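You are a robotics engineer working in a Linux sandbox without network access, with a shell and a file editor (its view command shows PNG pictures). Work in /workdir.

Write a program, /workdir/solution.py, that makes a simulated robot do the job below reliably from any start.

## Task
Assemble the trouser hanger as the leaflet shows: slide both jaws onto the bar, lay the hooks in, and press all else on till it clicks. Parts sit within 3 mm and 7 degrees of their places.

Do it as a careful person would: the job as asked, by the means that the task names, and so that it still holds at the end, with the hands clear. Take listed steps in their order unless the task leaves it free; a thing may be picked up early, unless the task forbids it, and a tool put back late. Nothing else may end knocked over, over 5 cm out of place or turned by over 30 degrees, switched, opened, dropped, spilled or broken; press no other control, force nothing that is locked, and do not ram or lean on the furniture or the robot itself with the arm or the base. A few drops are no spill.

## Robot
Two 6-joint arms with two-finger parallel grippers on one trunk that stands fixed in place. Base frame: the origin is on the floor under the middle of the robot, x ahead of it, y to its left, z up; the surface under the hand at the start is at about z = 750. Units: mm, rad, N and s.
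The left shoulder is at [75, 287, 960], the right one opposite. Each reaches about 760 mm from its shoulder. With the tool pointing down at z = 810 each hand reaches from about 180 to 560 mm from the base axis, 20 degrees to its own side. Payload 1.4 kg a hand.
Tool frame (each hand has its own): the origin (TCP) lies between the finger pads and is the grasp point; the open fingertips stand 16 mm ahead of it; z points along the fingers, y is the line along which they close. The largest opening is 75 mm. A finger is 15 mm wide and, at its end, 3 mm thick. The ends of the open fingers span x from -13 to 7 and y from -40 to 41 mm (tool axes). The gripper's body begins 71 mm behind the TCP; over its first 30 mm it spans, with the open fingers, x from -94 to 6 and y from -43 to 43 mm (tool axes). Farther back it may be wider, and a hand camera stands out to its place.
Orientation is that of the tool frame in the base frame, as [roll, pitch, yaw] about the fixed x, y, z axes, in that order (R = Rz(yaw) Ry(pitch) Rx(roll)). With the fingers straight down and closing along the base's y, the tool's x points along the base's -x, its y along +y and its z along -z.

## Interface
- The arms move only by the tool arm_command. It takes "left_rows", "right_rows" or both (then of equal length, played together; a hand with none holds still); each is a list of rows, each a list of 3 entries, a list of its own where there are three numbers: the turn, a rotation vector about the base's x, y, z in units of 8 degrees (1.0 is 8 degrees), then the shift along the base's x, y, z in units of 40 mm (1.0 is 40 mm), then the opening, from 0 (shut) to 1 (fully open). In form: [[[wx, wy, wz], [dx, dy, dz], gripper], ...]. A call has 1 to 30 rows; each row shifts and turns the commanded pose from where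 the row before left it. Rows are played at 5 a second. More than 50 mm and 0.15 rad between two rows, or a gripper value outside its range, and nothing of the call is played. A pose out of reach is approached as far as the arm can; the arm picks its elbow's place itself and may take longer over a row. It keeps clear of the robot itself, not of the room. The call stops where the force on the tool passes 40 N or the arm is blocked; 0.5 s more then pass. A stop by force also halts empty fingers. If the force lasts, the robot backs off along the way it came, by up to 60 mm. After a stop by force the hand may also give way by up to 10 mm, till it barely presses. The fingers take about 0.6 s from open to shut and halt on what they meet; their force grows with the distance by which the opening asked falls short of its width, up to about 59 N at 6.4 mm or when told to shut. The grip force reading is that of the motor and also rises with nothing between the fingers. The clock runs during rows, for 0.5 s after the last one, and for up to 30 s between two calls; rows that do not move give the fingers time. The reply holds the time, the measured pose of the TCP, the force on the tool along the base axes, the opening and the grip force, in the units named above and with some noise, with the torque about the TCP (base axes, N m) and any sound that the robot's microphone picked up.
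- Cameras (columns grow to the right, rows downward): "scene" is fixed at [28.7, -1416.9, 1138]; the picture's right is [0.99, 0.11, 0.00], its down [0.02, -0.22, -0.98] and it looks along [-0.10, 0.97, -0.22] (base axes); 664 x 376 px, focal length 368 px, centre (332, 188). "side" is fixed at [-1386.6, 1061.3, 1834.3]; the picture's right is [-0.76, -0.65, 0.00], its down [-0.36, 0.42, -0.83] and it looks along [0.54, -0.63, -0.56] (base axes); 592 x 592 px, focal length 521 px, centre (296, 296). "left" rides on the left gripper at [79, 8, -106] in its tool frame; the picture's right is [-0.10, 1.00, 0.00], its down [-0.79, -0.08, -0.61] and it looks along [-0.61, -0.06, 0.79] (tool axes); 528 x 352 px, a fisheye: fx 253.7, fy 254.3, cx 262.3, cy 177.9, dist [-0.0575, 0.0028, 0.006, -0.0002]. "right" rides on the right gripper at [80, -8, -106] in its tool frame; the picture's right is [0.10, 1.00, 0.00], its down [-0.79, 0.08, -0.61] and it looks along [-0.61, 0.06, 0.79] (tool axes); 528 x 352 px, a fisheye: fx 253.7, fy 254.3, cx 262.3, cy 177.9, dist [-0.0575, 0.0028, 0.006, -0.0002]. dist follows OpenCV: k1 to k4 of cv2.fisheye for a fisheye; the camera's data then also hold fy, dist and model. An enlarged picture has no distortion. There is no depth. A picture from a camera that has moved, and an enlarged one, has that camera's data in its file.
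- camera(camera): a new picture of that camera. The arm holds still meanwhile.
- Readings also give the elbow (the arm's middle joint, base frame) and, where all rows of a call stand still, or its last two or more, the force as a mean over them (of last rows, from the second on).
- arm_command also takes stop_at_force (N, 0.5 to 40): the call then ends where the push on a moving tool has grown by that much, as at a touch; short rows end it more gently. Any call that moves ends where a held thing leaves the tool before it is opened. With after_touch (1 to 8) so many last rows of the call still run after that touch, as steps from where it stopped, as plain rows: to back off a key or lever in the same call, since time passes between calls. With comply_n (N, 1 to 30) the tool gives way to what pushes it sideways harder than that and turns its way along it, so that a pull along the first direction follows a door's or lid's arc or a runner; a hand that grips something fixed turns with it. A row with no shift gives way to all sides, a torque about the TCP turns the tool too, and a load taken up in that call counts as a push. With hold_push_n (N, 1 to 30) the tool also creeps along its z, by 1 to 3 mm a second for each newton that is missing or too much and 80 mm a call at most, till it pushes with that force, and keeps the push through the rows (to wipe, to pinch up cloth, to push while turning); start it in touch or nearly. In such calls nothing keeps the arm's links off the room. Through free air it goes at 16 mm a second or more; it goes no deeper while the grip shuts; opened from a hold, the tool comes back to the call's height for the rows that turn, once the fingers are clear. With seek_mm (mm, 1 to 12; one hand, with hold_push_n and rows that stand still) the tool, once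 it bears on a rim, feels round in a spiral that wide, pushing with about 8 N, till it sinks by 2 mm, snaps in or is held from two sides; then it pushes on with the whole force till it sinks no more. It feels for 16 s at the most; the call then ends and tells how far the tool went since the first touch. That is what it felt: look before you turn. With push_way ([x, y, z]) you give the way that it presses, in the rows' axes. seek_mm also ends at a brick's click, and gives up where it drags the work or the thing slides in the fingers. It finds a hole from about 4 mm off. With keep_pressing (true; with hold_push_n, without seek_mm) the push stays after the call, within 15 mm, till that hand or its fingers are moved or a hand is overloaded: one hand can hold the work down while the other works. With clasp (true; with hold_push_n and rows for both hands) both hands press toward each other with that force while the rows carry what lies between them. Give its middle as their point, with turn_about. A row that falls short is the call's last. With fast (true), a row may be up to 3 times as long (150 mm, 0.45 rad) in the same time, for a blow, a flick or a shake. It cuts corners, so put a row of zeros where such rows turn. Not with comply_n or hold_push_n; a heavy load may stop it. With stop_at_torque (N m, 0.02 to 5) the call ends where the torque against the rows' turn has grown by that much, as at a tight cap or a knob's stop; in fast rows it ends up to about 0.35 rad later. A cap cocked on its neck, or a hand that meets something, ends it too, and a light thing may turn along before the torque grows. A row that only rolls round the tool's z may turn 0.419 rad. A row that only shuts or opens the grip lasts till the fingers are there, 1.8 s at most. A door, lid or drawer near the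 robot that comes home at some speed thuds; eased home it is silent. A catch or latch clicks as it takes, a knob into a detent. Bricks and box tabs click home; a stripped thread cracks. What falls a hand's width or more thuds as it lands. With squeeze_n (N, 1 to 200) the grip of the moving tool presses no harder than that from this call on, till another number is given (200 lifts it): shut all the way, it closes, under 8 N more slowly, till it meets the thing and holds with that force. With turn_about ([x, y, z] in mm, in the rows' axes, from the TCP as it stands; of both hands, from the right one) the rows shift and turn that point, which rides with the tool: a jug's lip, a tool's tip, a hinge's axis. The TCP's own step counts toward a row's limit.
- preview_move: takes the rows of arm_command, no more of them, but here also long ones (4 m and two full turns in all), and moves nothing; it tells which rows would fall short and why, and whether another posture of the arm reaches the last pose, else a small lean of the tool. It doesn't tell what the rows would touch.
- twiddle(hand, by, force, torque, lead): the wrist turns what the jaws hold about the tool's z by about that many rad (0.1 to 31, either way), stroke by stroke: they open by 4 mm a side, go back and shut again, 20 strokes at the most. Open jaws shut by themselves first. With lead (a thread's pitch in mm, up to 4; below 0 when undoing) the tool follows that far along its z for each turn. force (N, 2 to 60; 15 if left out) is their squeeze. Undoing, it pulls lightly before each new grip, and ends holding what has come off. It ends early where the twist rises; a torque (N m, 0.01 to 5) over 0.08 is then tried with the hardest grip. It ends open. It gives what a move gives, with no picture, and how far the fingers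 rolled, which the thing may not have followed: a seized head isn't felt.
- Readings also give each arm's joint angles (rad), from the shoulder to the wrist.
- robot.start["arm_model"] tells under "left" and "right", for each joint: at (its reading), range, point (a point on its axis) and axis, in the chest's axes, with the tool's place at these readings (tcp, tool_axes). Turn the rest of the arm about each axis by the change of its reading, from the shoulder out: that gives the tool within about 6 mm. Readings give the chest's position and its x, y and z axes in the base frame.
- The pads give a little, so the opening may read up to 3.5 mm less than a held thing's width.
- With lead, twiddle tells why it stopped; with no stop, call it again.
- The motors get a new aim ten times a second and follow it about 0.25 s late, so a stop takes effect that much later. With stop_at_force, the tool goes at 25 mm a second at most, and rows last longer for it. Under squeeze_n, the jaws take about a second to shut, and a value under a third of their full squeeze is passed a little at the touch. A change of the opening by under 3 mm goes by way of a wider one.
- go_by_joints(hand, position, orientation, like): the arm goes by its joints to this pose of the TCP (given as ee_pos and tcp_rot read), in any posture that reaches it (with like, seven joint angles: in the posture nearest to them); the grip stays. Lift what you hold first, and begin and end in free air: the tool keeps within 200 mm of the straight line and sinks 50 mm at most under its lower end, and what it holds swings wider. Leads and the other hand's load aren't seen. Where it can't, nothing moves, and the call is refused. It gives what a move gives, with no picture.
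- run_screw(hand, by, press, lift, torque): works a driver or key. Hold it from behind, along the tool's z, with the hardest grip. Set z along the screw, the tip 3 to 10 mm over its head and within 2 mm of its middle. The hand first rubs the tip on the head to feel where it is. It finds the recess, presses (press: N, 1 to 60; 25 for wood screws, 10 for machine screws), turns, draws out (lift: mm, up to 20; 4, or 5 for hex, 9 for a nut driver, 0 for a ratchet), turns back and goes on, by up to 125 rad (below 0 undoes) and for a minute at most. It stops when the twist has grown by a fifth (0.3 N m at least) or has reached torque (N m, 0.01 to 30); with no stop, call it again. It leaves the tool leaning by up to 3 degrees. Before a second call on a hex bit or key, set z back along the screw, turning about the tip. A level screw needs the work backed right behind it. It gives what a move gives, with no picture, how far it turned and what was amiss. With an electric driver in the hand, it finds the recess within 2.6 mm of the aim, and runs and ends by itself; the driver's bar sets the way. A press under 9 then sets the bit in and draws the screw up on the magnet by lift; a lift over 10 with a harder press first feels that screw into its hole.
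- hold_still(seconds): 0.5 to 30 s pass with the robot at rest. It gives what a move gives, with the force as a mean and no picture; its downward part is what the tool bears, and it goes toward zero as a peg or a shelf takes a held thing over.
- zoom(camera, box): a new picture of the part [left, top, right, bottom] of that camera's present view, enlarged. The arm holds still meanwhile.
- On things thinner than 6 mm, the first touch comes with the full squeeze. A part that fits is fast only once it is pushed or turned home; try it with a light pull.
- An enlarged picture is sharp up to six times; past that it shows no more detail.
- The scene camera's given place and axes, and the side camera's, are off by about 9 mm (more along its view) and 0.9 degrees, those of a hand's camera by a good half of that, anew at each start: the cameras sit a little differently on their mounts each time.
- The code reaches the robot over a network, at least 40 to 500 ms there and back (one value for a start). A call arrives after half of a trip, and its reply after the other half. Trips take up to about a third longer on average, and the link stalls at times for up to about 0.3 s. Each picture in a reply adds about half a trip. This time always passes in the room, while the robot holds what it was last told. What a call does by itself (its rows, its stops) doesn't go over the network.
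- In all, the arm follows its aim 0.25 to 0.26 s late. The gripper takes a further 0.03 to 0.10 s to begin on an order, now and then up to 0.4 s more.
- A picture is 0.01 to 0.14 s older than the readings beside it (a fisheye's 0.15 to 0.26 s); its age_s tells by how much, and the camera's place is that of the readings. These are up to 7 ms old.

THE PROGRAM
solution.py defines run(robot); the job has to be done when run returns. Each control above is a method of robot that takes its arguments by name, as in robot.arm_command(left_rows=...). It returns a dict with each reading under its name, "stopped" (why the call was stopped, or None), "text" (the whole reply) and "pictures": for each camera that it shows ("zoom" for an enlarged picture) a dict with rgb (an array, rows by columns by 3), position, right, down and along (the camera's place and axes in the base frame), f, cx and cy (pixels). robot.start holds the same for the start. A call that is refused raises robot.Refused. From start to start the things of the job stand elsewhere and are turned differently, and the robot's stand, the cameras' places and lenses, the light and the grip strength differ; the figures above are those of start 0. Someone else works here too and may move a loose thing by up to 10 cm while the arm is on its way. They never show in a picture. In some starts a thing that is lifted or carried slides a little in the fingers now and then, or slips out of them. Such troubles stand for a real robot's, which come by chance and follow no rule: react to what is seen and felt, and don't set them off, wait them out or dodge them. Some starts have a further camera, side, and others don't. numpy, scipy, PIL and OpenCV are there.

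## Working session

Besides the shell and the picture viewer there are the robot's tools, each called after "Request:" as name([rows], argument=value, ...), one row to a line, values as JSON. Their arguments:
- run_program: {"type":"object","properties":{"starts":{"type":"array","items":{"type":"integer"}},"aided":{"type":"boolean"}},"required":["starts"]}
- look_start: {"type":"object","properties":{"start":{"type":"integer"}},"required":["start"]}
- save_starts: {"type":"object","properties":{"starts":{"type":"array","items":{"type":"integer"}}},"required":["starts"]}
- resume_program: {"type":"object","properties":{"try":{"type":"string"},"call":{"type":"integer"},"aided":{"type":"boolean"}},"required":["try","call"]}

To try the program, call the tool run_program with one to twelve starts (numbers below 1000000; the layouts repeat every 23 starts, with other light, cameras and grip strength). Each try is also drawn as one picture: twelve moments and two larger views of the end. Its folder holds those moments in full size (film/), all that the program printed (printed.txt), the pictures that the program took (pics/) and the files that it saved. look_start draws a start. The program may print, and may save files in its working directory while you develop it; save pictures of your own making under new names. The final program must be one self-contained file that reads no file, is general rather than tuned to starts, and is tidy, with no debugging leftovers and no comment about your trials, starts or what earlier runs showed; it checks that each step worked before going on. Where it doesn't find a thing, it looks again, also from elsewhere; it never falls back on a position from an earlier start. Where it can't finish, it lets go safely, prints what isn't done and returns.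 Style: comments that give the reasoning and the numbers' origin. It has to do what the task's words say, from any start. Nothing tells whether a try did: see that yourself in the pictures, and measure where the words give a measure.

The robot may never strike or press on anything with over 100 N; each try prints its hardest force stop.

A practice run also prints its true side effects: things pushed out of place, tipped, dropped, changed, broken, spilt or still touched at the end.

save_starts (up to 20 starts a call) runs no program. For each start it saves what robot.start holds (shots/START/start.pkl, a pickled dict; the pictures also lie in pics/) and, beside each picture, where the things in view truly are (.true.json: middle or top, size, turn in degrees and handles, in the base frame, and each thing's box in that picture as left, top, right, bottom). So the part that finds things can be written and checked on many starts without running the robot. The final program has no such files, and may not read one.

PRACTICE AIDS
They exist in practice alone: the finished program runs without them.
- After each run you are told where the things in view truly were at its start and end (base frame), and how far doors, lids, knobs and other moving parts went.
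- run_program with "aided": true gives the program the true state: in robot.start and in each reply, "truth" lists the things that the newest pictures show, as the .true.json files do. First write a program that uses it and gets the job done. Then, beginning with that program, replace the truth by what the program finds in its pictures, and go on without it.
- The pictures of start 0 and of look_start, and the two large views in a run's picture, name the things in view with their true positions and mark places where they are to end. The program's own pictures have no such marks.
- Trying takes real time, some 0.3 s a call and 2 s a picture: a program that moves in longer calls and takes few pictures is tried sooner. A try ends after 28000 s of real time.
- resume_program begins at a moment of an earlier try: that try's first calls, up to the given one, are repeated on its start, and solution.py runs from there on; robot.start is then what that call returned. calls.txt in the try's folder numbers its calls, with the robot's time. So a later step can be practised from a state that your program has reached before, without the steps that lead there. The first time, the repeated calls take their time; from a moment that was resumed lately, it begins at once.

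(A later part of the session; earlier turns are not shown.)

```bash
cd /workdir && ls -la src dev && cat src/00_head.py src/10_geometry.py src/20_shapes.py src/25_kinds.py
```

```text
dev:
total 108
drwxr-xr-x 2 agent agent  4096 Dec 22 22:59 .
drwxr-xr-x 8 agent agent  4096 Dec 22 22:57 ..
-rw-r--r-- 1 agent agent  2244 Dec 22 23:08 L.py
-rw-r--r-- 1 agent agent  1374 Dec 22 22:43 armerr.py
-rw-r--r-- 1 agent agent  2356 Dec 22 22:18 base0.py
-rw-r--r-- 1 agent agent  2606 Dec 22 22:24 base1.py
-rw-r--r-- 1 agent agent   292 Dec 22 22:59 build.py
-rw-r--r-- 1 agent agent   164 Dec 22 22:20 head.py
-rw-r--r-- 1 agent agent  3206 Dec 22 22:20 kin.py
-rw-r--r-- 1 agent agent  1204 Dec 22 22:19 lay.py
-rw-r--r-- 1 agent agent  2032 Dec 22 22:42 lib.py
-rw-r--r-- 1 agent agent  3002 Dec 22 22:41 measure.py
-rw-r--r-- 1 agent agent  1718 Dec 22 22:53 measure2.py
-rw-r--r-- 1 agent agent  4933 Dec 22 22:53 models0.py
-rw-r--r-- 1 agent agent   871 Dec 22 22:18 mont.py
-rw-r--r-- 1 agent agent  3128 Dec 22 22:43 par.json
-rw-r--r-- 1 agent agent  3652 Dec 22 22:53 par_new.json
-rw-r--r-- 1 agent agent  1060 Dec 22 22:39 plot.py
-rw-r--r-- 1 agent agent   359 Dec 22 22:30 show.py
-rw-r--r-- 1 agent agent  2566 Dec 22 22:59 t_collect.py
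-rw-r--r-- 1 agent agent  1136 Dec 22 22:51 track.py
-rw-r--r-- 1 agent agent 15114 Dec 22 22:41 vis.py
-rw-r--r-- 1 agent agent  1549 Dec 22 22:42 wide.py

src:
total 88
drwxr-xr-x 2 agent agent  4096 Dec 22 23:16 .
drwxr-xr-x 8 agent agent  4096 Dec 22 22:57 ..
-rw-r--r-- 1 agent agent   455 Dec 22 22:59 00_head.py
-rw-r--r-- 1 agent agent  1507 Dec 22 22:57 10_geometry.py
-rw-r--r-- 1 agent agent 10208 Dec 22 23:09 20_shapes.py
-rw-r--r-- 1 agent agent  2113 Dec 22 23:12 25_kinds.py
-rw-r--r-- 1 agent agent 15967 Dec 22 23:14 30_vision.py
-rw-r--r-- 1 agent agent 15023 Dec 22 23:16 40_arm.py
-rw-r--r-- 1 agent agent  9656 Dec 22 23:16 50_bench.py
-rw-r--r-- 1 agent agent  2041 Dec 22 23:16 55_leaflet.py
-rw-r--r-- 1 agent agent  8012 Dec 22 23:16 60_plan.py
"""Assembles the trouser hanger with two soft arms and their hand cameras.

Units are mm, rad, N and s unless a name says otherwise.  A pose is a 4 x 4 matrix.
"""
import collections
import functools
import itertools
import math

import cv2
import numpy as np
from scipy.spatial import ConvexHull
from scipy.spatial.transform import Rotation

TABLE = 750.0  # height of the bench; the arms are calibrated against this plane
UP = np.array([0.0, 0.0, 1.0])
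# --------------------------------------------------------------------------------------
# Poses
# --------------------------------------------------------------------------------------

def unit(v):
    v = np.asarray(v, float)
    return v / np.linalg.norm(v, axis=-1, keepdims=True)


def wrap(angle, period=2 * np.pi):
    return (angle + period / 2) % period - period / 2


def rot(vector):
    return cv2.Rodrigues(np.asarray(vector, float))[0]


def rotvec(R):
    return Rotation.from_matrix(R).as_rotvec()


def pose(R=None, p=(0, 0, 0)):
    T = np.eye(4)
    if R is not None:
        T[:3, :3] = R
    T[:3, 3] = p
    return T


def shift(x=0.0, y=0.0, z=0.0):
    return pose(p=(x, y, z))


def flat(x, y, yaw):
    """Pose of something that lies level on the bench."""
    return pose(rot(yaw * UP), (x, y, TABLE))


def inv(T):
    return pose(T[:3, :3].T, -T[:3, :3].T @ T[:3, 3])


def apply(T, points):
    return np.asarray(points, float) @ T[:3, :3].T + T[:3, 3]


def yaw_of(T):
    return math.atan2(T[1, 0] - T[0, 1], T[0, 0] + T[1, 1])


def motion(pivot, change):
    """The rigid motion that shifts `pivot` by change[:3] and turns about it by change[3:]."""
    R = rot(change[3:])
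    return pose(R, pivot + np.asarray(change[:3]) - R @ pivot)


def turned(T, pivot, angle):
    """Pose T turned about the vertical through `pivot`."""
    return motion(pivot, [0, 0, 0, 0, 0, angle]) @ T


def skew(v):
    return np.array([[0, -v[2], v[1]], [v[2], 0, -v[0]], [-v[1], v[0], 0]])
# --------------------------------------------------------------------------------------
# Shapes: every part is a union of convex pieces, each given by its corners
# --------------------------------------------------------------------------------------

def rect(x0, x1, y0, y1, z):
    return [(x0, y0, z), (x1, y0, z), (x1, y1, z), (x0, y1, z)]


def box(x0, x1, y0, y1, z0, z1):
    return rect(x0, x1, y0, y1, z0) + rect(x0, x1, y0, y1, z1)


def prism(outline, z0, z1):
    return [(x, y, z) for z in (z0, z1) for x, y in outline]


def circle(x, y, radius, z, corners=16):
    return [(x + radius * math.cos(a), y + radius * math.sin(a), z)
            for a in np.arange(corners) * 2 * np.pi / corners]


def arc(y, radius, first_degree, last_degree, count):
    return [(radius * math.cos(a), y + radius * math.sin(a))
            for a in np.radians(np.linspace(first_degree, last_degree, count))]


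def pair(points, axis=0):
    """A piece and its mirror image."""
    return [np.array(points, float), np.array(points, float) * np.where(np.arange(3) == axis, -1, 1)]


def band(line, width, height):
    """The pieces of a bent band with round ends."""
    line = np.array(line, float)
    side = unit(np.gradient(line, axis=0))[:, ::-1] * [1, -1] * width / 2
    return ([prism([*(line + side)[k:k + 2], *(line - side)[k:k + 2]], 0, height) for k in range(len(line) - 1)]
            + [circle(*end, width / 2, 0) + circle(*end, width / 2, height) for end in line[[0, -1]]])


class Shape:
    """A solid with points strewn along its edges.  `holes` are rims drawn on upper faces."""

    def __init__(self, colour, pieces, holes=(), fillet=0.0, spacing=1.0):
        self.colour, self.fillet = colour, fillet
        self.pieces = [np.array(p, float) for p in pieces]
        self.corners = np.vstack(self.pieces)
        self.low, self.high = self.corners.min(axis=0), self.corners.max(axis=0)
        self.middle = (self.low + self.high) / 2
        self.radius = np.linalg.norm(self.corners - self.middle, axis=1).max()
        planes, edges = [], []
        for piece in self.pieces:
            hull = ConvexHull(piece)
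            planes.append(np.unique(hull.equations.round(5), axis=0))
            for i, neighbours in enumerate(hull.neighbors):
                for j in neighbours[neighbours > i]:
                    n1, n2 = hull.equations[i, :3], hull.equations[j, :3]
                    if n1 @ n2 < 0.9995:
                        edges.append((*piece[np.intersect1d(hull.simplices[i], hull.simplices[j])], n1, n2, False))
        for hole in map(np.array, holes):
            edges += [(a, b, UP, unit(hole.mean(axis=0) - (a + b) / 2), True)
                      for a, b in zip(hole, np.roll(hole, 1, axis=0))]
        self.planes = np.vstack(planes).astype(np.float32)
        self.first_plane = np.cumsum([0] + [len(p) for p in planes[:-1]])
        samples = []
        for a, b, n1, n2, is_hole in edges:
            count = max(1, round(np.linalg.norm(b - a) / spacing))
            samples += [(*(a + (b - a) * (k + 0.5) / count), *(b - a), *n1, *n2, is_hole) for k in range(count)]
        points, along, n1, n2, is_hole = np.split(np.array(samples), [3, 6, 9, 12], axis=1)
        # Where a face runs on into a neighbouring piece there is no edge to be seen.
        cosine = np.sum(n1 * n2, axis=1, keepdims=True)
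        real = np.ones(len(points), bool)
        for face, other in ((n1, n2), (n2, n1)):
            real &= self.distance(points + 0.2 * unit(other - cosine * face) - 0.1 * face) > 0
        real |= is_hole[:, 0] > 0
        self.points, self.along, self.n1, self.n2, self.cosine = (
            a[real] for a in (points, unit(along), n1, n2, cosine))

    def distance(self, points):
        """A lower bound of each point's distance from the solid; negative inside."""
        height = points.astype(np.float32) @ self.planes[:, :3].T + self.planes[:, 3]
        return np.maximum.reduceat(height, self.first_plane, axis=1).min(axis=1)

    def hides(self, points, eye, grow):
        """Whether the solid, grown by `grow`, cuts the line from each point to the eye."""
        height = points.astype(np.float32) @ self.planes[:, :3].T + (self.planes[:, 3] - np.float32(grow))
        rate = (eye - points).astype(np.float32) @ self.planes[:, :3].T
        rate[np.abs(rate) < 1e-9] = 1e-9
        cut = -height / rate
        enter = np.maximum.reduceat(np.where(rate < 0, cut, 0), self.first_plane, axis=1)
        leave = np.minimum.reduceat(np.where(rate > 0, cut, 1), self.first_plane, axis=1)
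        return (np.maximum(enter, 0) < leave).any(axis=1)

    def edges(self, eye):
        """Edge points that face the eye, with their outward direction across the line of sight."""
        sight = unit(eye - self.points)
        f1, f2 = np.sum(sight * self.n1, axis=1), np.sum(sight * self.n2, axis=1)
        across = np.cross(sight, self.along)
        length = np.linalg.norm(across, axis=1, keepdims=True) + 1e-9
        corner = (self.n1 + self.n2) / (1 + self.cosine)
        across *= np.where(np.sum(across * corner, axis=1, keepdims=True) < 0, -1, 1) / length
        outline = np.minimum(f1, f2) < 0
        rounded = self.points + self.fillet * (np.where(outline[:, None], across, unit(corner)) - corner)
        keep = (np.maximum(f1, f2) > 0) & (outline | (self.cosine[:, 0] < 0.85)) & (length[:, 0] > 0.3)
        return [a[keep] for a in (self.points, rounded, across, self.along, outline)]


# All sizes below were measured by fitting the pieces to enlarged pictures of the parts.  Each part has the
# axes that the frame has in the finished hanger (x along the bar, y towards the large hook), and z = 0 where
# it stands on the bench.

def frame_shape():
    top, floor = 11.83, 2.35
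    hub = pair(prism([(7.35, -20), (14.09, -20), (51.9, -8.03), (51.9, 8.03), (14.09, 13), (7.35, 13)], 0, top))
    slot = [box(-7.35, 7.35, -20, 8.33, 0, floor), box(-7.35, 7.35, 8.33, 14.08, 0, top)]
    neck = (pair(box(7.34, 14.09, 13, 22.35, 0, top)) + pair(box(3.86, 14.09, 22.35, 44.07, 0, top))
            + pair(box(14.09, 17, 41.15, 44.07, 0, top)) + [box(-7.34, 7.34, 14.08, 44.07, 0, floor)])
    bar = (pair(box(51.9, 90, -8.03, 8.03, 2.3, 9.7))
           + pair(box(90, 160, -6.04, 6.04, 3.55, 8.53) + [(166, y, z) for y in (-3.3, 3.3) for z in (4.8, 7.2)]))
    post = [circle(0, 0, 2.5, floor) + circle(0, 0, 2.5, 16.5) + circle(0, 0, 1.74, 19.05)]
    return Shape("white", hub + slot + neck + bar + post, pair(circle(155, 0, 2.5, 8.53)), fillet=0.28)


def large_hook_shape():
    line = [(0, 50.55), (0.08, 53.7), (1.78, 58.2), (5.53, 62.7), (11.5, 66.9), (17.15, 71.2)]
    return Shape("grey", band(line + arc(88, 24, -33, 195, 20), 8.15, 10.45)
                 + [box(-3.47, 3.47, 22.1, 50.55, 3.8, 10.45), box(-6.96, 6.96, 14.5, 22.1, 3.8, 10.45)])


def small_hook_shape():
    line = [(0.11, -26), (-2.03, -30), (-7.19, -34)] + arc(-46, 14, 142, 380, 16)
    shank = [box(-6.95, 6.95, -20.65, 7.9, 2.55, 10.93), box(-6.95, 6.95, -27.94, -20.65, 0, 10.93)]
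    return Shape("grey", band(line, 8.14, 10.93) + shank, [circle(0, 0, 3.1, 10.93)])


def jaw_shape():
    tunnel = pair(box(-18, 18, 6.6, 10, 2.5, 9.1), axis=1) + [box(-18, 18, -10, 10, 9.1, 11.6)]
    hinge = pair(box(13.2, 18, -4, 4, 11.6, 19.8) + rect(14.75, 18, -2.2, 2.2, 22.6))
    pocket = pair(box(11.55, 13.95, -59.55, -44.45, 2.5, 5)) + [
        box(-13.95, 13.95, y0, y1, 2.5, 5) for y0, y1 in ((-44.45, -42), (-62, -59.55))]
    plate_and_ridge = [box(-18, 18, -62, 30, 0, 2.5), box(-11.95, 11.95, -2.5, 2.5, 11.6, 14.6)]
    return Shape("blue", plate_and_ridge + tunnel + hinge + pocket, pair(rect(12.33, 15.08, -30.66, -17.34, 2.5)))


def lever_shape():
    halves = ([(9.94, 30.1), (17, 22.1), (17, 4.64)], [(12.6, 4.64), (12.6, -4.64)], [(17, -4.64), (17, -12.05)],
              [(12.6, -12.05), (12.6, -33.85)], [(12.6, -33.85), (17, -41.8), (17, -57.75), (12.8, -61.9)])
    return Shape("white", [np.vstack(pair(prism(half, 3.9, 7.6))) for half in halves])


def spring_shape():
    outer = [(14.3, 0), (14.3, 17.4), (13.6, 19.5), (6.8, 20.8), (0, 20.85)]
    inner = [(13.1, 0), (13.1, 16.9), (12.7, 18.4), (6.7, 19.6), (0, 19.65)]
    return Shape("steel", [piece for k in range(4) for piece in pair(
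        [(x, y, z) for x, z in outer[k:k + 2] + inner[k:k + 2] for y in (-6, 6)])])


def cover_shape():
    legs = pair(box(14.45, 17.5, -13.47, 13.47, 2.2, 10.75) + rect(15.8, 17.5, -13.47, 13.47, 0))
    return Shape("white", [box(-17.5, 17.5, -13.47, 13.47, 10.75, 13)] + legs, fillet=0.22)


def stop_shape():
    legs = pair(box(-8, 8, 6.4, 9.8, 2, 9) + rect(-8, 8, 8, 9.8, 0), axis=1)
    return Shape("grey", [box(-8, 8, -9.8, 9.8, 9, 14.3)] + legs, fillet=0.3)


def pad_shape():
    return Shape("black", [box(-11, 11, -7, 7, 1.2, 7.7) + rect(-10, 10, -6, 6, 0)], fillet=0.1)


def button_shape():
    return Shape("red", [circle(0, 0, 11, 0, 48) + circle(0, 0, 11, 9.75, 48)], fillet=0.4)


# The hand, in the tool's axes.  Finger sections, measured in the other hand's pictures:
# z, x of the slanting front edge, thickness at the straight back edge (x = 6) and at the front edge.
FINGER = [(16, -5.8, 2.5, 2.5), (-4, -23, 5.7, 6.5), (-24, -41, 11, 18.5), (-44, -65.5, 19.2, 26.7), (-71, -94, 26, 30)]
TIP = np.array([0.0, 0.0, 16.0])  # the point between the ends of the fingers


def finger_pieces(width, sections):
    rings = [[(6, width / 2, z), (front, width / 2, z), (6, width / 2 + back_t, z), (front, width / 2 + front_t, z)]
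             for z, front, back_t, front_t in sections]
    return [piece for a, b in zip(rings, rings[1:]) for piece in pair(a + b, axis=1)]


@functools.lru_cache(maxsize=None)
def hand_shape(width):
    return Shape("black", finger_pieces(width, FINGER) + [box(-98, 8, -64, 64, -85, -71)], spacing=20)


def fingertips_shape(width):
    """The last 14 mm of the fingers, with the rounded corner that the hand's camera sees as their point."""
    face = [(4.2, 16, 2.5), (6, 14, 2.8), (-5.8, 16, 2.5), (6, 2, 4.5), (-17.8, 2, 5)]
    return Shape("black", pair([(x, width / 2 + y, z) for x, z, thick in face for y in (0, thick)], axis=1),
                 fillet=0.6, spacing=0.3)
# --------------------------------------------------------------------------------------
# The kinds of part, and how each can be gripped
# --------------------------------------------------------------------------------------

# A hold, in the part's axes: the middle of the faces that are pinched, the height of the fingers' lowest
# point, the direction in which they close (degrees from x), and whether it leaves room to seat the part.
Hold = collections.namedtuple("Hold", "x y z closing width seats", defaults=[False])
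# `period` is the turn, in degrees, after which the part looks and fits the same.
Kind = collections.namedtuple("Kind", "name shape period holds")


def ring_holds(y, radius, band_degrees):
    across = [Hold(0, y, 3, closing, 2 * radius + 8, closing == 0) for closing in (0, -18, -36)]
    return across + [Hold(*arc(y, radius, degrees, degrees, 1)[0], 3, degrees, 8) for degrees in band_degrees]


FRAME = Kind("frame", frame_shape(), 360, [Hold(0, 27, 3, 0, 28)] + [Hold(x, 0, 3, 90, 16) for x in (-68, 68)])
SMALL_HOOK = Kind("small hook", small_hook_shape(), 360, ring_holds(-46, 14, ()) + [Hold(0, -10, 3, 0, 14)])
LARGE_HOOK = Kind("large hook", large_hook_shape(), 360,
                  ring_holds(88, 24, range(30, 180, 30)) + [Hold(0, 37, 3, 0, 7)])
BUTTON = Kind("button", button_shape(), 15, [Hold(0, 0, 3.5, 0, 22, True)])
COVER = Kind("neck cover", cover_shape(), 180, [Hold(0, 0, 4.5, 0, 35, True), Hold(0, 0, 4.5, 90, 27)])
JAW = Kind("jaw", jaw_shape(), 360, [Hold(0, 0, 11.5, 0, 36, True), Hold(0, 0, 5, 90, 20)])
PAD = Kind("pad", pad_shape(), 180, [Hold(0, 0, 3.3, 0, 22, True), Hold(0, 0, 2.5, 90, 14, False)])
STOP = Kind("end stop", stop_shape(), 180, [Hold(0, 0, 5, 90, 20, True), Hold(0, 0, 5, 0, 16)])
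LEVER = Kind("lever", lever_shape(), 360,
             [Hold(0, -25, 2, 0, 25, True), Hold(0, 13, 2, 0, 34), Hold(0, -50, 2, 0, 34)])
SPRING = Kind("spring", spring_shape(), 180, [Hold(0, 0, 9, 0, 29, True), Hold(0, 0, 10, 90, 12)])
KINDS = [FRAME, SMALL_HOOK, LARGE_HOOK, BUTTON, COVER, JAW, PAD, STOP, LEVER, SPRING]
TWINS = [JAW, PAD, STOP, LEVER, SPRING]
```

```bash
cd /workdir && cat src/30_vision.py
```

```text
# --------------------------------------------------------------------------------------
# Vision: a part is located by laying its edges on the edges in a picture
# --------------------------------------------------------------------------------------

class View:
    """A picture, taken with the camera at pose T."""

    def __init__(self, picture, T):
        self.T = T
        self.rgb = np.asarray(picture["rgb"])
        self.size = np.array(self.rgb.shape[1::-1])
        self.focal = np.array([picture["f"], picture.get("fy", picture["f"])], float)
        self.centre = np.array([picture["cx"], picture["cy"]], float)
        self.dist = np.array(picture["dist"], float) if picture.get("model") == "fisheye" else None

    def image(self):
        return cv2.GaussianBlur(self.rgb.astype(np.float32), (0, 0), 0.8)

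    @property
    def eye(self):
        return self.T[:3, 3]

    def project(self, points):
        v = (np.asarray(points, float) - self.eye) @ self.T[:3, :3]
        if self.dist is None:
            return v[..., :2] / np.maximum(v[..., 2:], 1e-3) * self.focal + self.centre
        off = np.hypot(v[..., :1], v[..., 1:2]) + 1e-9
        angle = np.minimum(np.arctan2(off, v[..., 2:]), 1.7)
        return v[..., :2] / off * angle * np.polyval([*self.dist[::-1], 1], angle ** 2) * self.focal + self.centre

    def on_plane(self, pixels, height):
        """Where the pixels' rays meet a level plane; rays that miss it end far away."""
        v = (np.asarray(pixels, float) - self.centre) / self.focal
        if self.dist is not None:
            v = cv2.fisheye.undistortPoints(v.reshape(-1, 1, 2), np.eye(3), self.dist).reshape(-1, 2)
        rays = np.c_[v, np.ones(len(v))] @ self.T[:3, :3].T
        return self.eye + rays * (height - self.eye[2]) / np.minimum(rays[:, 2:], -0.02)

    def inside(self, pixels):
        ok = ((pixels > 3) & (pixels < self.size - 3)).all(axis=-1)
        if self.dist is not None:  # the fisheye's picture is black beyond about 1 rad
            ok &= np.linalg.norm((pixels - self.centre) / self.focal, axis=-1) < 1.0
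        return ok

    def sample(self, pixels):
        return cv2.remap(self.image, (pixels - 0.5).astype(np.float32), None, cv2.INTER_LINEAR,
                         borderMode=cv2.BORDER_REPLICATE)

    def silhouette(self, bodies, grow):
        mask = np.zeros(self.size[::-1], np.uint8)
        for body in bodies:
            for piece in body.shape.pieces:
                # Midpoints let the hull follow the lines that the fisheye bends.
                points = (piece[:, None] + piece).reshape(-1, 3) / 2 if len(piece) <= 8 else piece
                pixels = np.clip(self.project(apply(body.T, points)), -5000, 5000).astype(np.int32)
                cv2.fillConvexPoly(mask, cv2.convexHull(pixels), 1)
        return cv2.dilate(mask, np.ones((2 * grow + 1,) * 2, np.uint8)) > 0


class Body:
    """A shape at a pose.  With a carrier it keeps its pose relative to that and moves along."""

    def __init__(self, shape, T):
        self.shape, self.carrier, self.local = shape, None, T

    @property
    def T(self):
        return self.local if self.carrier is None else self.carrier.T @ self.local

    @T.setter
    def T(self, T):
        self.local = T if self.carrier is None else inv(self.carrier.T) @ T

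    @property
    def centre(self):
        return apply(self.T, self.shape.middle)

    def ride_on(self, carrier):
        T = self.T
        self.carrier = carrier
        self.T = T


def ramp(value, zero, one):
    return np.clip((value - zero) / (one - zero), 0, 1)


def likeness(rgb, colour):
    """0 to 1.  The green mat has about half as much red as green; white, grey and black have as much."""
    r, g, b = (rgb[..., i] + 6.0 for i in range(3))
    if colour == "mat":
        return ramp(r / g, 0.84, 0.68) * (1 - likeness(rgb, "blue"))
    if colour == "blue":  # in a bright picture its blue is clipped, and it pales
        return np.maximum(ramp(b / g, 1.14, 1.3), ramp(b, 195, 225) * ramp(b - r, 45, 70) * ramp(b - g, 3, 16))
    if colour == "red":
        return ramp(r / g, 1.2, 1.6)
    neutral = ramp(r / g, 0.68, 0.84) * ramp(r / g, 1.7, 1.4)
    return 0.6 + 0.4 * neutral if colour == "steel" else neutral  # steel also mirrors what is around it


Edges = collections.namedtuple("Edges", "points across along outline")


def visible_edges(view, body, others, most):
    """At most about `most` edge points of the body that neither it nor the others hide."""
    T = body.T
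    points, rounded, across, along, outline = body.shape.edges(apply(inv(T), view.eye))
    keep = np.flatnonzero(view.inside(view.project(apply(T, points))))
    keep = keep[::max(1, round(len(keep) / most))]
    world = apply(T, points[keep])
    sight = unit(view.eye - world)
    seen = np.ones(len(keep), bool)
    for other in [o for o in others if o is not body] + [body]:
        offset = other.centre - view.eye
        near = seen & (offset @ offset - (sight @ offset) ** 2 < (other.shape.radius + 1) ** 2)
        if near.any():
            back = inv(other.T)
            seen[near] = ~other.shape.hides(apply(back, world[near]), apply(back, view.eye),
                                            -0.05 if other is body else 0.4)
    keep = keep[seen]
    return Edges(apply(T, rounded[keep]), across[keep] @ T[:3, :3].T, along[keep] @ T[:3, :3].T, outline[keep])


def tone(rgb):
    """The square root evens out the grain between dark and bright faces."""
    return np.sqrt(rgb + 10) * 20


def match_edges(view, edges, colour, reach):
    """For each edge point: how far outward the picture's edge lies, how clear it is, and its noise."""
    pixels = view.project(edges.points)
    step = view.project(edges.points + 0.1 * edges.across) - pixels
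    per_mm = np.linalg.norm(step, axis=1) * 10
    side = unit(view.project(edges.points + 0.1 * edges.along) - pixels) * np.clip(0.3 * np.median(per_mm), 0.7, 2.5)
    span = np.clip(reach * np.median(per_mm), 1.5, 40)
    offsets = np.arange(-int(span) - 3, int(span) + 4)
    line = pixels[:, None] + offsets[:, None] * unit(step)[:, None]
    profile = sum(view.sample(line + k * side[:, None]) for k in (-1, 0, 1)) / 3
    tones = tone(profile)
    slope = np.linalg.norm(tones[:, 2:] - tones[:, :-2], axis=2) / 2
    before, here, after = slope[:, :-2], slope[:, 1:-1], slope[:, 2:]
    peak = (here >= before) & (here > after) & (here > 2.5)
    place = offsets[2:-2] + 0.5 * (before - after) / np.minimum(before - 2 * here + after, -1e-6)
    like = likeness(profile, colour)
    inner, outer = like[:, :-4], like[:, 4:]
    right_colours = inner * np.where(edges.outline[:, None], 1 - 0.4 * outer, outer)
    clarity = peak * (0.15 + 0.85 * right_colours) * here / (here + 8)
    best = np.arange(len(pixels)), np.argmax(clarity * np.exp(-(offsets[2:-2] / span) ** 2), axis=1)
    noise = np.hypot(0.08, 0.35 / per_mm) * np.where(edges.outline, 1, 1.6)  # the model's and the pixels' share
    return np.where(clarity[best] > 0, place[best], 0) / per_mm, clarity[best], noise


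Fit = collections.namedtuple("Fit", "share count covariance")


def fit(view, body, others, slack, pivot=None, reaches=(2, 1.2, 0.7, 0.4, 0.4)):
    """Moves the body onto its edges in the picture, in ever narrower searches.

    `slack` is how far its pose may be off: mm along and degrees about its own axes, at `pivot`.
    Returns the share and the count of edge points that found their edge, and the pose's covariance.
    """
    pivot = body.shape.middle if pivot is None else np.asarray(pivot, float)
    prior = 1 / np.r_[slack[:3], np.radians(slack[3:])] ** 2
    total = np.zeros(6)
    for reach in reaches:
        edges = visible_edges(view, body, others, 250 if reach > 1 else 500)
        if len(edges.points) < 12:
            return Fit(0.0, 0, np.diag(1 / prior))
        offset, clarity, noise = match_edges(view, edges, body.shape.colour, reach)
        across = edges.across @ body.T[:3, :3]
        J = np.c_[across, np.cross(apply(inv(body.T), edges.points) - pivot, across)]
        change = np.zeros(6)
        for softness in (0.8, 0.5, 0.3, 0.2):
            width = np.maximum(softness * reach, 1.5 * noise)
            weight = clarity / (1 + ((offset - J @ change) / width) ** 2) ** 2 / (noise ** 2 + (0.1 * reach) ** 2)
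            weight /= 6  # neighbouring points share their errors
            H = (J.T * weight) @ J + np.diag(prior)
            change = np.linalg.solve(H, J.T @ (weight * offset) - prior * total)
        total += change
        body.T = body.T @ motion(pivot, change)
    found = (clarity > 0.15) & (np.abs(offset - J @ change) < 3 * noise)
    # Edges between two faces of one colour are often too faint to see, so they count for less.
    return Fit(np.average(found, weights=np.where(edges.outline, 1, 0.4)), found.sum(), np.linalg.inv(H))


def search(view, body, others, reach, degrees=(0,), pivot=None, per_mm=1.6):
    """Tries all level shifts up to `reach` at the given turns.  Returns (score, pose) for each turn."""
    centre = body.centre if pivot is None else apply(body.T, pivot)
    scale = view.focal[0] / np.linalg.norm(centre - view.eye)
    shrink = min(1.0, per_mm / scale)
    small = cv2.resize(view.image, None, fx=shrink, fy=shrink, interpolation=cv2.INTER_AREA)
    like = likeness(small, body.shape.colour).astype(np.float32)
    gx, gy, lx, ly = (cv2.Sobel(a, cv2.CV_32F, *d) / 8 for a in (tone(small), like) for d in ((1, 0), (0, 1)))
    xx, xy, yy = (np.sum(a * b, axis=2) for a, b in ((gx, gx), (gx, gy), (gy, gy)))
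    kernel = np.ones((3, 3), np.uint8)
    near_colour = 0.3 + 0.7 * cv2.dilate(like, kernel)
    half = int(reach * scale * shrink) + 1
    maps = []  # for each of 16 outward directions: how well each pixel would do as such an edge
    for c, s in ((math.cos(a), math.sin(a)) for a in np.arange(16) * np.pi / 8):
        square = np.maximum(xx * (c * c) + xy * (2 * c * s) + yy * (s * s), 0)
        slope = np.sqrt(square)
        score = (square / (xx + yy + 1e-6)) ** 2 * slope / (slope + 6) * near_colour
        score *= 0.7 + np.clip(-2 * (lx * c + ly * s), -0.6, 0.3)
        maps.append(np.pad(cv2.GaussianBlur(cv2.dilate(score, kernel), (0, 0), 0.8), half + 1, constant_values=0.1))
    pixels_per_shift = (view.project(centre + np.eye(3)[:2]) - view.project(centre)).T * shrink
    others = [o for o in others if o is not body]
    results = []
    for turn in np.radians(degrees):
        trial = Body(body.shape, turned(body.T, centre, turn))
        edges = visible_edges(view, trial, others, 160)
        if len(edges.points) < 12:
            results.append((0.0, trial.T))
            continue
        pixels = view.project(edges.points)
        normal = (view.project(edges.points + 0.1 * edges.along) - pixels)[:, ::-1] * [1, -1]
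        normal *= np.sign(np.sum(normal * (view.project(edges.points + 0.1 * edges.across) - pixels), axis=1))[:, None]
        directions = np.round(np.arctan2(normal[:, 1], normal[:, 0]) * 8 / np.pi).astype(int) % 16
        weights = np.where(edges.outline, 1.0, 0.4).astype(np.float32)
        votes = np.zeros((2 * half + 1,) * 2, np.float32)
        for (x, y), k, weight in zip((pixels * shrink).astype(int) + 1, directions, weights):
            votes += weight * maps[k][y:y + 2 * half + 1, x:x + 2 * half + 1]
        y, x = np.unravel_index(np.argmax(votes), votes.shape)
        step = np.linalg.solve(pixels_per_shift, [x - half, y - half])
        results.append((votes[y, x] / weights.sum(), shift(*step) @ trial.T))
    return results


def best_of(results):
    return max(results, key=lambda result: result[0])


def blobs(view, known):
    """Patches of a wide picture that are neither mat nor a known body: (colour, bench points) for each."""
    rows, columns = np.indices(view.size[::-1])
    pixels = np.stack([columns, rows], axis=-1) + 0.5
    free = view.inside(pixels) & ~view.silhouette(known, 3)
    for colour in ("white", "blue", "red"):  # "white" also takes grey, black and steel
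        count, labels, stats, _ = cv2.connectedComponentsWithStats(
            (free & (likeness(view.image, colour) > 0.5)).astype(np.uint8))
        for label in range(1, count):
            if 20 < stats[label, cv2.CC_STAT_AREA] < 25000:
                mask = (labels == label).astype(np.uint8)
                rim = max(cv2.findContours(mask, cv2.RETR_EXTERNAL, cv2.CHAIN_APPROX_NONE)[0], key=len)[:, 0]
                yield colour, view.on_plane(rim + 0.5, TABLE + 8)


def enclosing_ball(patch):
    (x, y), radius = cv2.minEnclosingCircle(patch[:, :2].astype(np.float32))
    return np.array([x, y, patch[0, 2]]), radius


def share_in_sight(view, body, others):
    """How much of the body is in the picture and not behind one of the others."""
    points = apply(body.T, body.shape.points[::len(body.shape.points) // 60])
    seen = view.inside(view.project(points))
    for other in others:
        if other is not body:
            seen &= ~other.shape.hides(apply(inv(other.T), points), apply(inv(other.T), view.eye), -0.5)
    return seen.mean()


def has_its_shade(view, body, others):
    """Against the mat's green, black is about 0.6 times as bright, grey 1.6, steel 1.9 and white 2.3."""
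    low, high = dict(black=(0, 1.05), grey=(1.05, 9), steel=(0.9, 9), white=(1.3, 9)).get(body.shape.colour, (0, 9))
    green = view.image[::2, ::2, 1]
    own = green[(view.silhouette([body], 0) & ~view.silhouette(others, 2))[::2, ::2]]
    mat = green[likeness(view.image[::2, ::2], "mat") > 0.9]
    return len(own) > 0 and len(mat) > 0 and low < np.percentile(own, 75) / np.median(mat) < high


def find(view, kind, centre, reach, others):
    """The best poses of one kind near `centre`, at any turn, as (share of edges found, body)."""
    shape = kind.shape
    start = Body(shape, flat(*centre[:2], 0) @ shift(*-shape.middle[:2]))
    coarse = 6 / shape.radius ** 0.6  # so coarse that a turn of 5 degrees moves no edge by much over a pixel
    results = search(view, start, others, reach, range(0, kind.period, 10), per_mm=coarse)
    scores = np.array([score for score, _ in results])
    peaks = (scores >= np.roll(scores, 1)) & (scores >= np.roll(scores, -1)) & (scores > max(0.8 * scores.max(), 0.33))
    found = []
    for i in [i for i in np.argsort(-scores) if peaks[i]][:3]:
        body = Body(shape, results[i][1])
        body.T = best_of(search(view, body, others, 2 + shape.radius / 25, (-5, -2.5, 0, 2.5, 5), None, 1.5 * coarse))[1]
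        reaches = [r for r in (9, 7, 5, 4, 3) if r < shape.radius / 10] + [3, 2, 1.5, 1, 0.6, 0.5]
        share = fit(view, body, others, [30, 30, 25, 3, 3, 10], reaches=reaches).share
        if (share > 0.55 and abs(body.T[2, 3] - TABLE) < 35 and share_in_sight(view, body, others) > 0.55
                and has_its_shade(view, body, others)):
            found.append((share, body))
    return found


def recognise(view, colour, patch, others):
    """The kind and the pose of the part in a patch, or None."""
    centre, radius = enclosing_ball(patch)
    found = []
    for kind in KINDS:
        size = kind.shape.radius
        if (kind.shape.colour if kind.shape.colour in ("blue", "red") else "white") == colour \
                and 0.55 * size < radius < 1.3 * size + 10:
            for share, body in find(view, kind, centre, 8 + size / 4, others):
                # A mere corner of something larger can find most of a small part's edges.
                fills_patch = (np.linalg.norm(view.project(patch) - view.project(body.centre), axis=1).max()
                               < np.linalg.norm(view.project(apply(body.T, kind.shape.corners))
                                                - view.project(body.centre), axis=1).max() * (1 + 5 / size))
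                if share > (0.65 if fills_patch else 0.85):
                    found.append((share, kind, body.T))
    return best_of(found)[1:] if found else None
```

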